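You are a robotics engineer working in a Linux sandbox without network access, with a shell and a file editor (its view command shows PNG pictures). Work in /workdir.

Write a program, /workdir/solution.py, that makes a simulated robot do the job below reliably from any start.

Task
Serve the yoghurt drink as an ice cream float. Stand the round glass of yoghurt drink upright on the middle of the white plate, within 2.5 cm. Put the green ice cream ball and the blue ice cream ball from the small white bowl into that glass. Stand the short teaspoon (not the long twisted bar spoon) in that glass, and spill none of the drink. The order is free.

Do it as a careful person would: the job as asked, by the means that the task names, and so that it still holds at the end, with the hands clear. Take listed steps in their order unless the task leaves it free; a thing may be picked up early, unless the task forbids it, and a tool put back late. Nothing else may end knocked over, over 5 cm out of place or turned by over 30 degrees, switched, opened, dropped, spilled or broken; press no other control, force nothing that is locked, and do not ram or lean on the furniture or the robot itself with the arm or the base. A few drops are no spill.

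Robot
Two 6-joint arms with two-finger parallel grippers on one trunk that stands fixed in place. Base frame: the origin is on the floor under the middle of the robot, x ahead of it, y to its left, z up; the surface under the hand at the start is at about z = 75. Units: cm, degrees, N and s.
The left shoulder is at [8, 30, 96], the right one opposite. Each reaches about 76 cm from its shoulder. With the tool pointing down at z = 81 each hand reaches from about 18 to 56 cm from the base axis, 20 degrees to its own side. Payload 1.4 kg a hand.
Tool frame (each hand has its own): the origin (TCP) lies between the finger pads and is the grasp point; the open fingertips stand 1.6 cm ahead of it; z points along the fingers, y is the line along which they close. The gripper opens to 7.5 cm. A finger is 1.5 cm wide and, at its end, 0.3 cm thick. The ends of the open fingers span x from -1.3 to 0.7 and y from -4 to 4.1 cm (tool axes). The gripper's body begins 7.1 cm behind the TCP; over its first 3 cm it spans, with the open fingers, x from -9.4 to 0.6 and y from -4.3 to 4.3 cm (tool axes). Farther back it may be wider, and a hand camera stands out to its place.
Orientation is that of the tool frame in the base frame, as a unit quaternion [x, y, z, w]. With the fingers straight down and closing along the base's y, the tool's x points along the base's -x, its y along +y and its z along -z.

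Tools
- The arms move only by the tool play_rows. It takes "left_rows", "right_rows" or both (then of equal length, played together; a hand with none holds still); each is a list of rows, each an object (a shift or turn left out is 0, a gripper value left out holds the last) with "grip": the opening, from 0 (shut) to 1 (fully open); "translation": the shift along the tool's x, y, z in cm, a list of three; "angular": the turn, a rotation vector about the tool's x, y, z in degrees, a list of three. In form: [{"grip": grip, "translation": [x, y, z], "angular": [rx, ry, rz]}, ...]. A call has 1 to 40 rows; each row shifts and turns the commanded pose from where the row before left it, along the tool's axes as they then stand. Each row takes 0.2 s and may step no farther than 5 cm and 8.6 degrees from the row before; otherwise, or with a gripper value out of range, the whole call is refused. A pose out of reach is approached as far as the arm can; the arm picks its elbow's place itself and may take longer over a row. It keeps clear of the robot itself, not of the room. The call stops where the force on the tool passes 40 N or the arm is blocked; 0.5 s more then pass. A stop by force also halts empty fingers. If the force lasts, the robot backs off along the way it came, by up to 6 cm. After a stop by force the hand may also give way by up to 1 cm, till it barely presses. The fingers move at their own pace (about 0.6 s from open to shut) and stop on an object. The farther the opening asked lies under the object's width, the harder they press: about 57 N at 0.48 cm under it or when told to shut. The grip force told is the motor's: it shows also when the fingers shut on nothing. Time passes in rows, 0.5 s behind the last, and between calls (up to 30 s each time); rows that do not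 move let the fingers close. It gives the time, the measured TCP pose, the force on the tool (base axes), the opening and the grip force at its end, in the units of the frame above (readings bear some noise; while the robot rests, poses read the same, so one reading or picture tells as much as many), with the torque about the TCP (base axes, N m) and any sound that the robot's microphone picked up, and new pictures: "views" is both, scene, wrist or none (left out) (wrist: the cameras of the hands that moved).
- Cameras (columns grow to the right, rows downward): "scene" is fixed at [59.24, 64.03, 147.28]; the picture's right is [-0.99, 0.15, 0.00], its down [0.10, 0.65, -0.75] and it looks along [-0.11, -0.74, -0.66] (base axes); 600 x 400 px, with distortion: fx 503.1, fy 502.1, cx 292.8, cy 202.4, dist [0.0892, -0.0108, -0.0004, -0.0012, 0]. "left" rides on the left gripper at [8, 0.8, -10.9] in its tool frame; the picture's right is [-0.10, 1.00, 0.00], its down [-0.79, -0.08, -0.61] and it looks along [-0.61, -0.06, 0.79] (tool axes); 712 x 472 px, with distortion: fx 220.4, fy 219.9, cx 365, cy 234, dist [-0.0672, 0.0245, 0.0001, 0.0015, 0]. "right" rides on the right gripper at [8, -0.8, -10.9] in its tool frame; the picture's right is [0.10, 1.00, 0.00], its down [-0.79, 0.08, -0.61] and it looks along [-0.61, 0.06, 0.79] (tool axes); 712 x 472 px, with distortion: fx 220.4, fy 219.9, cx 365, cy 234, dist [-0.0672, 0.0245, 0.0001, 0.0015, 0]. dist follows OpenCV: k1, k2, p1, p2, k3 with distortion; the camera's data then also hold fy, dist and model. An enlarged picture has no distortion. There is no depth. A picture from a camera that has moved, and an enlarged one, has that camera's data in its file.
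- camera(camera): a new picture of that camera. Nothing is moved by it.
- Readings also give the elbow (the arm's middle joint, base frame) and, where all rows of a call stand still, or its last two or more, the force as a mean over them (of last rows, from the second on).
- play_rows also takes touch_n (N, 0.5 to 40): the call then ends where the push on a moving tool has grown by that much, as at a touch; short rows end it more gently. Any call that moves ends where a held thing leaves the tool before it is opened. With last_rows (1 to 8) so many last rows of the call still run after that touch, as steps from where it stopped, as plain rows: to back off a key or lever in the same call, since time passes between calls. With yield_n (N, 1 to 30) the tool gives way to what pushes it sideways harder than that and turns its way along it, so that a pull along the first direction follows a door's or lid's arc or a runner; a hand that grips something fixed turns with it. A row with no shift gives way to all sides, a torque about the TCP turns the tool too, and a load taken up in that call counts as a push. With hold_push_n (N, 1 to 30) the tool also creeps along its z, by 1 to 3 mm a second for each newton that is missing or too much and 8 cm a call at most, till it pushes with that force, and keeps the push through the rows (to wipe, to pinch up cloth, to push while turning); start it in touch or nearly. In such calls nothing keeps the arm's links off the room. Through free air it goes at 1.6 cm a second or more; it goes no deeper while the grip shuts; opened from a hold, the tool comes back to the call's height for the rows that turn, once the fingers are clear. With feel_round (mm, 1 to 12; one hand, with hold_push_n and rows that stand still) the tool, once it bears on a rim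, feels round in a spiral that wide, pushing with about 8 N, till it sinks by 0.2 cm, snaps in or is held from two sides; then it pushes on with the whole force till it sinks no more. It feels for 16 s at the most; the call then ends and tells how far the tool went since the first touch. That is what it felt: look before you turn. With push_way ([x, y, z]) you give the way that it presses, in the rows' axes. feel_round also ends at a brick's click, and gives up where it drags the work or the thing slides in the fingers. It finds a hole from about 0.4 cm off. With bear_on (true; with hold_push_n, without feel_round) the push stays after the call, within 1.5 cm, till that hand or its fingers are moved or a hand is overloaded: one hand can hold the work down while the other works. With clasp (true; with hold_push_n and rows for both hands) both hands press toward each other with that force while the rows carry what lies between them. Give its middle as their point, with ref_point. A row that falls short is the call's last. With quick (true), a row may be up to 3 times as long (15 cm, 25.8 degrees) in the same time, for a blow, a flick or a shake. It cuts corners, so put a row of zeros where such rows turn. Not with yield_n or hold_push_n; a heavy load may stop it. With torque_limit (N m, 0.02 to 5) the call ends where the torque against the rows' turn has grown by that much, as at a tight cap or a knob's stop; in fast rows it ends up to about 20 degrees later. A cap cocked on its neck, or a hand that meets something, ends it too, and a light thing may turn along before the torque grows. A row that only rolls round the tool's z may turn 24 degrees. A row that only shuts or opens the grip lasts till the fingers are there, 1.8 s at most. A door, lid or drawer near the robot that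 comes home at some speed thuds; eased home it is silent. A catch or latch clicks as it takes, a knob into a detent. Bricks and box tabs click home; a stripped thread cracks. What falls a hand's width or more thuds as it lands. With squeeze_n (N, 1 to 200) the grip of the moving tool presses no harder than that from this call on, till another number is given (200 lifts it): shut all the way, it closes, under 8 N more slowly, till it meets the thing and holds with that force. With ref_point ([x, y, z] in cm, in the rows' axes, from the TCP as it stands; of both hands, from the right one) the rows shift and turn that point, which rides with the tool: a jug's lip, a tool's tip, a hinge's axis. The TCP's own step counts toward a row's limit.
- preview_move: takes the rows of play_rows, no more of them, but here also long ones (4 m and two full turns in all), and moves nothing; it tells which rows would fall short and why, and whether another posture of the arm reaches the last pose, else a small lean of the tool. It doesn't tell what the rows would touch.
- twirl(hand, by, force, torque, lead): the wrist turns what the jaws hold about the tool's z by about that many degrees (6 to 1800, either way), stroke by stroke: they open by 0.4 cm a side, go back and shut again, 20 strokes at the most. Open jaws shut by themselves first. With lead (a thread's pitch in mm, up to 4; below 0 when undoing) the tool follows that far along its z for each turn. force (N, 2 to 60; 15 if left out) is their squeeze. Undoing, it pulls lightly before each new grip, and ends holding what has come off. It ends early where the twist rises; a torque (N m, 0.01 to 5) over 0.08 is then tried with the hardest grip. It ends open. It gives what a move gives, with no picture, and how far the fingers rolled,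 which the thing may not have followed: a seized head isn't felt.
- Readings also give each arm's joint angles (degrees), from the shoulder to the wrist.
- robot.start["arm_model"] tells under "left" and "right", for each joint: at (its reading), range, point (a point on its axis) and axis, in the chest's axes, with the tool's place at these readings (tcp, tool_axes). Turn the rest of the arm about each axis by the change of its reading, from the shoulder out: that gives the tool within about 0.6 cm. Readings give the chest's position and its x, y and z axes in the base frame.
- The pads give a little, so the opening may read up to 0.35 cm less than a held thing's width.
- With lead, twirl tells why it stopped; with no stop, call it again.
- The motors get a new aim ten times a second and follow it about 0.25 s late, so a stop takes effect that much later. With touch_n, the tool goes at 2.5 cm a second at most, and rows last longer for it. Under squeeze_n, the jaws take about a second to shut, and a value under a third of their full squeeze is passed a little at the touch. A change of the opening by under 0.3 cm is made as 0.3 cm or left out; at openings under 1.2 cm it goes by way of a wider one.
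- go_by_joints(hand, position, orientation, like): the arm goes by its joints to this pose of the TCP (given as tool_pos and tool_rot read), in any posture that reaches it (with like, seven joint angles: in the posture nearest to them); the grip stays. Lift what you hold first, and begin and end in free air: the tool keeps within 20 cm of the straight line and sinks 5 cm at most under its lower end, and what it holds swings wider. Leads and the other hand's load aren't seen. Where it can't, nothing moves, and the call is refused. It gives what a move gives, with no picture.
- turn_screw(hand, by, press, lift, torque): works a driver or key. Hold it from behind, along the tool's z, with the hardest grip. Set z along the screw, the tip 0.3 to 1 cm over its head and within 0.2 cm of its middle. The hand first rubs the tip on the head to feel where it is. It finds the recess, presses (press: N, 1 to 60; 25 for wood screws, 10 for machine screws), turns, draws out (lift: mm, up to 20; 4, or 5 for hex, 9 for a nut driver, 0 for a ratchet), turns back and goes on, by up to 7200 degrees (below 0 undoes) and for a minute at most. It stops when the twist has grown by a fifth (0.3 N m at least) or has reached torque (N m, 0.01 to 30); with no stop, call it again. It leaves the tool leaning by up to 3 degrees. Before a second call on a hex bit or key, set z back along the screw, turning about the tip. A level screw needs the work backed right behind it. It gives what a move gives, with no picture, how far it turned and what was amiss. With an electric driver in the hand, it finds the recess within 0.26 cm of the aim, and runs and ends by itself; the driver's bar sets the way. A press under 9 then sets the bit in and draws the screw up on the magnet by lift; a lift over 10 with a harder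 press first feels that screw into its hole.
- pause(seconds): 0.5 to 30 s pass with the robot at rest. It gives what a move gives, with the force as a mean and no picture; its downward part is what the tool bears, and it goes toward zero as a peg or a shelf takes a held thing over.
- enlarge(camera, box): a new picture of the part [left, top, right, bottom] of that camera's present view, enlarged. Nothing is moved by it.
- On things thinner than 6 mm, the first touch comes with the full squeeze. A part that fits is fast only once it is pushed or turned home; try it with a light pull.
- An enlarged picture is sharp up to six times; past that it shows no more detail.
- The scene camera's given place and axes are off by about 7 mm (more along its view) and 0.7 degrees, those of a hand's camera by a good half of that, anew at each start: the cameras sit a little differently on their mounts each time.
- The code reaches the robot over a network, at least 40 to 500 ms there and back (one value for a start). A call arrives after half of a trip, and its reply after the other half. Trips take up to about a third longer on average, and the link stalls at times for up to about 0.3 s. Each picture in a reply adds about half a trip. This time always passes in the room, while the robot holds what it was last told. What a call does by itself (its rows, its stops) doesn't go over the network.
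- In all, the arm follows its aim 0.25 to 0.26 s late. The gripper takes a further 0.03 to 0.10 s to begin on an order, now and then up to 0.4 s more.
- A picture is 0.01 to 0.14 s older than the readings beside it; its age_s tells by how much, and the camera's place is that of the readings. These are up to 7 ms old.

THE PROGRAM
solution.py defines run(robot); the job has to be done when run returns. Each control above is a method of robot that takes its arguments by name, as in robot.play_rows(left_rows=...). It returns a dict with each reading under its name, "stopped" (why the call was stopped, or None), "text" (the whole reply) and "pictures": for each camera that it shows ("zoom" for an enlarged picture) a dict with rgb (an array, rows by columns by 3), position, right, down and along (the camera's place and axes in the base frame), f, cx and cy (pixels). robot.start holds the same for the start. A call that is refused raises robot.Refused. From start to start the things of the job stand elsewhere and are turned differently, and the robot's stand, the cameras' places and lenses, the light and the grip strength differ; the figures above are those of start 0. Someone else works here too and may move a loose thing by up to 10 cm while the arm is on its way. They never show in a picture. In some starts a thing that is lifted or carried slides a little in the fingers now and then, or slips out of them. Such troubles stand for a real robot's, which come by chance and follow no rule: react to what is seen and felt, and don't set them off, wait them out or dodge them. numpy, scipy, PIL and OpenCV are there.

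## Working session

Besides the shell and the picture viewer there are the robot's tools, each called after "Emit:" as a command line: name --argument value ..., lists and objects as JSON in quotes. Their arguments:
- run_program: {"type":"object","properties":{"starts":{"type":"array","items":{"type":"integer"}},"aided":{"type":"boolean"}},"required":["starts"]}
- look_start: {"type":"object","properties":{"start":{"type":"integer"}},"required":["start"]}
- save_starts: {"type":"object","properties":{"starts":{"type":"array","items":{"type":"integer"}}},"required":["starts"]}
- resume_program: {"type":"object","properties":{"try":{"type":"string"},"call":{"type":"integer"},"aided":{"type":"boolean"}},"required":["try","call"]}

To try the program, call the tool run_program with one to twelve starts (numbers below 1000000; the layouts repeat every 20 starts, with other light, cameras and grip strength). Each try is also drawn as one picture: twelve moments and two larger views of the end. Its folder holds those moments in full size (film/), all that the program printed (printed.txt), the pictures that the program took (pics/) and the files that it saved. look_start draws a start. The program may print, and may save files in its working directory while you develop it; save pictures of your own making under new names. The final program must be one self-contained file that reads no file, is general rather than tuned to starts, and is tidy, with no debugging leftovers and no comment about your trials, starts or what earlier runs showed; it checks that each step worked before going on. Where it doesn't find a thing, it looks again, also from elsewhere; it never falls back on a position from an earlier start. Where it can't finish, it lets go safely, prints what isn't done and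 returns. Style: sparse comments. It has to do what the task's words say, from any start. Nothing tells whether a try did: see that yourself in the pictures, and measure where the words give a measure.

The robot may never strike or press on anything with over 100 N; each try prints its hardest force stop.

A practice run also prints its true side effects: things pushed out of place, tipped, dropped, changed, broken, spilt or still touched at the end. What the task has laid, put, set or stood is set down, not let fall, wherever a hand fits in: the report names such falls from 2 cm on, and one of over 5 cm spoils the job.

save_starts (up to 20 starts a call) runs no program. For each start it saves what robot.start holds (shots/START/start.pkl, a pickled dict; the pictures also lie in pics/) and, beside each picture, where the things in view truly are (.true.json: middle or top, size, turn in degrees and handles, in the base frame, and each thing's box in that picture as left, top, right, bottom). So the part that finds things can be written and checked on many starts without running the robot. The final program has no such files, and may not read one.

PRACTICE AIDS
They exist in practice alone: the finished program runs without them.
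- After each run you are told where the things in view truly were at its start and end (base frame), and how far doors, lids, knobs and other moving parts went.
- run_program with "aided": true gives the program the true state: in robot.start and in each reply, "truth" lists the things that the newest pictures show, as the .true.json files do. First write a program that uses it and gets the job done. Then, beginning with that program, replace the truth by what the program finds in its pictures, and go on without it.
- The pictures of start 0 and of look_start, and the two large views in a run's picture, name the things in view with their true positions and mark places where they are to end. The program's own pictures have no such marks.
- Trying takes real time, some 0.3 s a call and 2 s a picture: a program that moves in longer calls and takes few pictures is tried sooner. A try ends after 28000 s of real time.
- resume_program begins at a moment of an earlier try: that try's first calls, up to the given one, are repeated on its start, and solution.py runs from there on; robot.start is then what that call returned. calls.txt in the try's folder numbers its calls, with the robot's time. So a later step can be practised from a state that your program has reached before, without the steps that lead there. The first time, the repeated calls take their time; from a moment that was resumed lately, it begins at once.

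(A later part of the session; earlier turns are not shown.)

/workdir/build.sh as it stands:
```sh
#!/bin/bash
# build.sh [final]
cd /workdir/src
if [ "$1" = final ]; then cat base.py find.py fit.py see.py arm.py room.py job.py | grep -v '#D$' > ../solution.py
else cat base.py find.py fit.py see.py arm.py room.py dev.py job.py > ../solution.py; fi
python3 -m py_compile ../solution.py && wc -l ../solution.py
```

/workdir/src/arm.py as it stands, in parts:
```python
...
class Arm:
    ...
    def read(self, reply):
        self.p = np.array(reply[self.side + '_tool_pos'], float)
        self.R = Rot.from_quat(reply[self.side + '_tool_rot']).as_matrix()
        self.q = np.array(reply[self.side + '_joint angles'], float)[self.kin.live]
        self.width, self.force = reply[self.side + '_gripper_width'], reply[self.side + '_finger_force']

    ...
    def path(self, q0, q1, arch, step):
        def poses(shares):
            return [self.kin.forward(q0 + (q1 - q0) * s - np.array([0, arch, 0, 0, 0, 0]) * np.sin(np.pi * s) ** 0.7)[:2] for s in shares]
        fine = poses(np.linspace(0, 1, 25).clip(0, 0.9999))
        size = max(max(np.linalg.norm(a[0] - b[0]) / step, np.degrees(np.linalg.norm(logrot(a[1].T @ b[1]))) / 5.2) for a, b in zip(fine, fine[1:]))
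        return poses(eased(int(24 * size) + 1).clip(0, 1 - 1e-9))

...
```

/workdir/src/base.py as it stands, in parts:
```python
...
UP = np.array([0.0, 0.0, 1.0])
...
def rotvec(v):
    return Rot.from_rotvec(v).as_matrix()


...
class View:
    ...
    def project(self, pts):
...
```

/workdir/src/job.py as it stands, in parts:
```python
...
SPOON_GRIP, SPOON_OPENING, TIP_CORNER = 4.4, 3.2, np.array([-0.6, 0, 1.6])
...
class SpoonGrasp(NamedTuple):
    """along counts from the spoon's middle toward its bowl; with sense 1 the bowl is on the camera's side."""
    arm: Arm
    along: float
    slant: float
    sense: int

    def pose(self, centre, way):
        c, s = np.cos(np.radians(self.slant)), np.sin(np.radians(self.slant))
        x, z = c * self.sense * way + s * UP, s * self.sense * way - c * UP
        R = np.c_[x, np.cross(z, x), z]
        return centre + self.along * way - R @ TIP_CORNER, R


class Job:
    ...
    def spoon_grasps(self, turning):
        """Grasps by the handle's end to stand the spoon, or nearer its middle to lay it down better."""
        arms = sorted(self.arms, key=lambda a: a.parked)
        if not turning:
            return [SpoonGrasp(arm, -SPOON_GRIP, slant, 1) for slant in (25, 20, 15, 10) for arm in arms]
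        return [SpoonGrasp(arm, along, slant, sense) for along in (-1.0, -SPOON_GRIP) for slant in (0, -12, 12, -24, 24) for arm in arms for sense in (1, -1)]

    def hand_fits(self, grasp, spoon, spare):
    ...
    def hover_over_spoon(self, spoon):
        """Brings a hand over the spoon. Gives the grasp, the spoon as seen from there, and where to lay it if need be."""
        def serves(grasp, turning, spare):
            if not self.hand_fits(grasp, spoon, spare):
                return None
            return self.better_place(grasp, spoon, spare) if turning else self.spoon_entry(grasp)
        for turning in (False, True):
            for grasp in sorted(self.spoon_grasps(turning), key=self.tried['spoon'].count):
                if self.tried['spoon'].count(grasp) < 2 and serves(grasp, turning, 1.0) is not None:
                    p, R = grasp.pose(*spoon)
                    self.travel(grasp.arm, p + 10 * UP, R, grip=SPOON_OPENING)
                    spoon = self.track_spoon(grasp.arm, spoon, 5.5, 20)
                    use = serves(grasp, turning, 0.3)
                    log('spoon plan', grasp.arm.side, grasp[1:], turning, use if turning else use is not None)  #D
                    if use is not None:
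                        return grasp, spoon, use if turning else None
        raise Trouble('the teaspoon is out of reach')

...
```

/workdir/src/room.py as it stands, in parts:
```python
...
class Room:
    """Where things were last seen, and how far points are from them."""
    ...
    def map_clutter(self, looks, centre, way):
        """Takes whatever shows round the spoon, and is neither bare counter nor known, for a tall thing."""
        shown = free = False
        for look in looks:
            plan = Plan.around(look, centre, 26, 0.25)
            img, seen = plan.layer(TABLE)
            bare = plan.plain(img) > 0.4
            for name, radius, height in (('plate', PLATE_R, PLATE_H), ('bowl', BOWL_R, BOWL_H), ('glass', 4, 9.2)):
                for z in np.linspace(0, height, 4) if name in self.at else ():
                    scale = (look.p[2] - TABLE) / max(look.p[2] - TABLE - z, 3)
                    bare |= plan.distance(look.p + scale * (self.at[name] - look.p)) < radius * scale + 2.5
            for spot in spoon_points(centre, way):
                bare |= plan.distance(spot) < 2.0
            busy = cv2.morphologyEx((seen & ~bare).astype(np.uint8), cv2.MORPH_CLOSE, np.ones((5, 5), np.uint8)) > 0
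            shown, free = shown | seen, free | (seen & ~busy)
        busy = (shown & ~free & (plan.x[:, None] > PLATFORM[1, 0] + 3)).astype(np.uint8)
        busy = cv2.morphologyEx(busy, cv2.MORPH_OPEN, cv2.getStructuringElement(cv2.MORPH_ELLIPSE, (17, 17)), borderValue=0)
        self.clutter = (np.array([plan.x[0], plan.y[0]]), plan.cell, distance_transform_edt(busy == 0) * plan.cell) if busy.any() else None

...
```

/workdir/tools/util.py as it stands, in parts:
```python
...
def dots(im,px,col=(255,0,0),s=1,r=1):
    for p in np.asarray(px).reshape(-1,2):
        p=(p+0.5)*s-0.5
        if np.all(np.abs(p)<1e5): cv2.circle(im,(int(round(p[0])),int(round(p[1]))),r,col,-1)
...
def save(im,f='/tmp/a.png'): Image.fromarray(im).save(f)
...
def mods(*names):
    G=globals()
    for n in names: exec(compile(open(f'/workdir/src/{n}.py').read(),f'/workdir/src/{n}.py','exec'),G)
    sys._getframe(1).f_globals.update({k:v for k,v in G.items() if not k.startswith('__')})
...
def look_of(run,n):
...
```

```bash
cd /workdir && python3 - <<'E'
def sub(f,a,b):
    s=open(f).read(); assert s.count(a)==1,(f,a,s.count(a)); open(f,'w').write(s.replace(a,b))
J='src/job.py'
sub(J,'''    sense: int

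''','''    sense: int = 1
    bank: float = 0

''')
sub(J,"        R = np.c_[x, np.cross(z, x), z]\n        return centre","        R = rotvec(np.radians(self.bank) * way) @ np.c_[x, np.cross(z, x), z]\n        return centre")
sub(J,"SpoonGrasp(arm, -SPOON_GRIP, slant, 1) for","SpoonGrasp(arm, -SPOON_GRIP, slant) for")
sub(J,'''        return [SpoonGrasp(arm, along, slant, sense) for along in (-1.0, -SPOON_GRIP) for slant in (0, -12, 12, -24, 24) for arm in arms for sense in (1, -1)]
''','''        return [SpoonGrasp(arm, along, slant, sense, bank) for along, bank in ((-1, 0), (-SPOON_GRIP, 0), (-1, 11), (-1, -11), (-1, 18), (-1, -18))
                for slant in (0, -12, 12, -24, 24) for arm in arms for sense in (1, -1)]
''')
sub(J,"serves(grasp, turning, 1.0) is not None","serves(grasp, turning, 0.6) is not None")
sub(J,"use = serves(grasp, turning, 0.3)","use = serves(grasp, turning, 0.2)")
E
(python3 /tmp/t8.py 0 > /tmp/o0 2>&1 & python3 /tmp/t8.py 1 > /tmp/o1 2>&1; wait); cat /tmp/o0 /tmp/o1 | sort -n | sed -E 's/:: .* ; SP (.*) ; SP/:: \1 ; SP/; s/:: .* ; SP (.*False True)$/&/; s/ (right|left) -?[0-9.]+ z [^;]*;//g'
cat > /tmp/t15.py <<'E'
import sys; sys.path.insert(0,'/workdir/tools')
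from util import *
mods('base','find','fit','see','arm','room')
ims=[]
for run,n in [('011_3',101),('011_2',123),('011_1',101),('011_0',102),('011_19',101),('011_15',105)]:
    L,F=look_of(run,n); f=F[0]
    r=Room(); T=f['truth']
    for k in ('plate','bowl','glass'): r.at[k]=np.r_[T[k]['centre'][:2],75.]
    r.map_clutter([L],f['foot'],rotvec(np.radians(f['heading'])*UP)[:,0])
    im=L.rgb.copy()
    if r.clutter:
        c,cell,d=r.clutter
        i,j=np.nonzero(d==0); dots(im,L.project(np.c_[c[0]+cell*i,c[1]+cell*j,75+0*i])[::7],(255,0,0),r=0)
    ims.append(im)
save(cv2.resize(np.vstack([np.hstack(ims[:3]),np.hstack(ims[3:])]),None,fx=0.7,fy=0.7,interpolation=cv2.INTER_AREA))
E
python3 /tmp/t15.py; ./build.sh
```

```text
0 t 1.4 0.1 ::   SP left (-4.4, 25, 1, 0) False True
1 t 1.4 0.8 :: left (-1, 0, -1, 0) TURN -74->-14 by [0. 0. 0.] ; SP right (-4.4, 25, 1, 0) False True
2 t 1.4 2.9 :: left (-1, 0, 1, 0) TURN 167->67 by [0. 0. 0.] ; SP left (-4.4, 25, 1, 0) False True
3 t 1.4 0.9 :: left (-1, -12, 1, 0) TURN -167->133 by [0. 0. 0.] ; SP left (-4.4, 20, 1, 0) False True
4 t 1.4 0.1 ::   SP left (-4.4, 25, 1, 0) False True
5 t 1.4 0.1 ::   SP left (-4.4, 25, 1, 0) False True
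6 t 1.5 0.1 ::   SP left (-4.4, 25, 1, 0) False True
7 t 1.4 4.2 :: left (-1, 0, -1, 0) TURN -61->-121 by [-4. -4.  0.] ; SP left (-4.4, 25, 1, 0) False True
8 t 1.4 0.1 ::   SP left (-4.4, 25, 1, 0) False True
9 t 21.1 0.1 ::   SP left (-4.4, 25, 1, 0) False True
10 t 1.5 0.9 :: left (-1, 0, 1, 0) TURN 165->85 by [0. 0. 0.] ; SP left (-4.4, 25, 1, 0) False True
11 t 1.4 0.6 :: right (-1, 0, 1, -11) TURN -85->-125 by [4. 4. 0.] ; SP left (-4.4, 25, 1, 0) False True
12 t 1.4 0.1 ::   SP left (-4.4, 20, 1, 0) False True
13 t 1.4 0.7 :: left (-1, 0, 1, 0) TURN 165->125 by [0. 0. 0.] ; SP left (-4.4, 25, 1, 0) False True
14 t 1.4 0.1 ::   SP left (-4.4, 10, 1, 0) False True
15 t 1.4 0.9 :: left (-1, 0, -1, 0) TURN 9->89 by [0. 0. 0.] ; SP left (-4.4, 25, 1, 0) False True
16 t 1.4 0.7 :: left (-1, 0, -1, 0) TURN 58->98 by [0. 0. 0.] ; SP left (-4.4, 25, 1, 0) False True
17 t 1.4 0.1 ::   SP left (-4.4, 25, 1, 0) False True
18 t 1.4 4.5 :: left (-1, 0, 1, 0) TURN -156->64 by [0. 0. 0.] ; SP left (-4.4, 25, 1, 0) False True
19 t 1.3 3.6 :: left (-1, -12, 1, 0) TURN -173->107 by [-4.  0.  0.] ; SP right (-4.4, 25, 1, 0) False True
1529 ../solution.py
```

View /tmp/a.png

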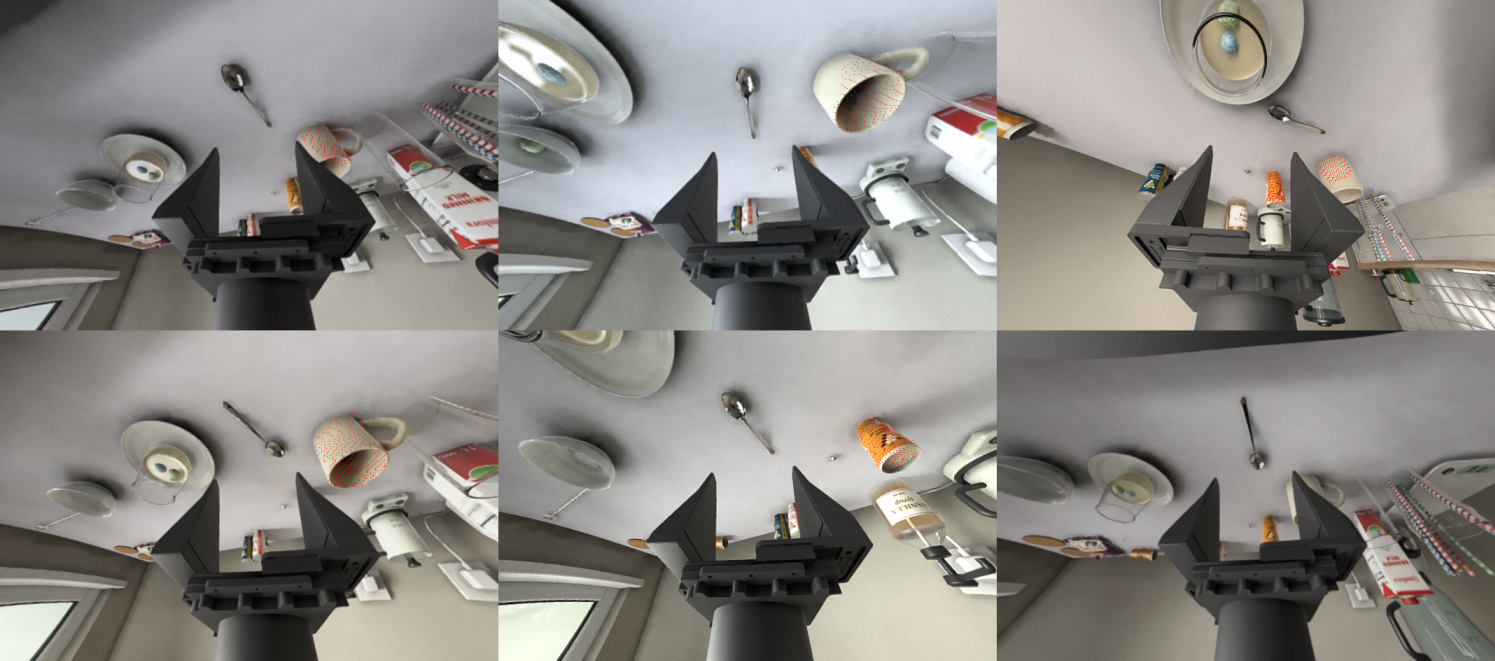

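```bash
cd /workdir && sed -i 's/bare = plan.plain(img) > 0.4/bare = plan.plain(img) > 0.62/' src/room.py && python3 /tmp/t15.py && ./build.sh
```

```text
1529 ../solution.py
```

View /tmp/a.png

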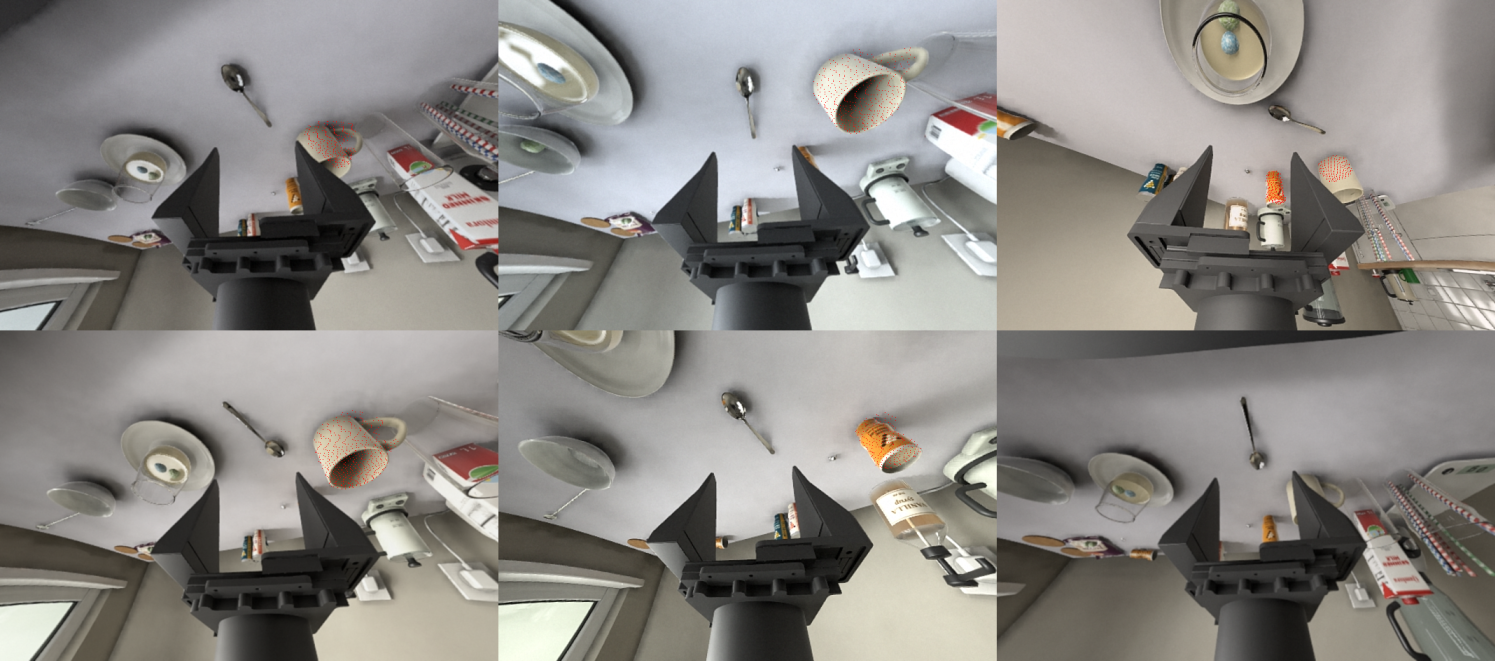

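```bash
cd /workdir && (python3 -m pyflakes solution.py 2>&1 | head); grep -n 'self.looks(\|spot_ball(\|\.halt(\|\.vantage(\|self.seize(\|self.attempt(' solution.py | cut -c1-170
```

```text
python3.13: No module named pyflakes
997:            found = self.vantage(place, distance, steepest, aside, arms)
1021:        for place, _, look in self.looks(itertools.chain(known, self.guesses(name)), 15 if name == 'bowl' else 17, steepest, aside):
1075:        self.seize(arm, 'glass', 35)
1184:    def spot_ball(self, look, colour, near, reach, height=0.1):
1201:                self.spot_ball(look, colour, self.room.at['bowl'] + (BOWL_FLOOR + BALL_R) * UP, 4.0)
1206:            for place, _, look in self.looks(places):
1207:                if self.spot_ball(look, colour, flat(place) + (TABLE + BALL_R + 0.8) * UP, 16, height=0.8):
1256:        elif not self.spot_ball(look, colour, ball, leeway, height=0.6):
1279:        self.seize(arm, colour, 6, (2.0, 1.68))
1322:        for place, arm, look in self.looks(itertools.chain(known, self.guesses('spoon'))):
1326:                self.room.map_clutter([look] + [found[2] for found in self.looks([beyond], 20, 22, arms=[arm])], *spoon)
1408:        self.seize(arm, 'spoon', 30)
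1508:        self.attempt(self.survey)
1515:            self.attempt(*steps[name])
1518:                self.attempt(self.inspect)
```

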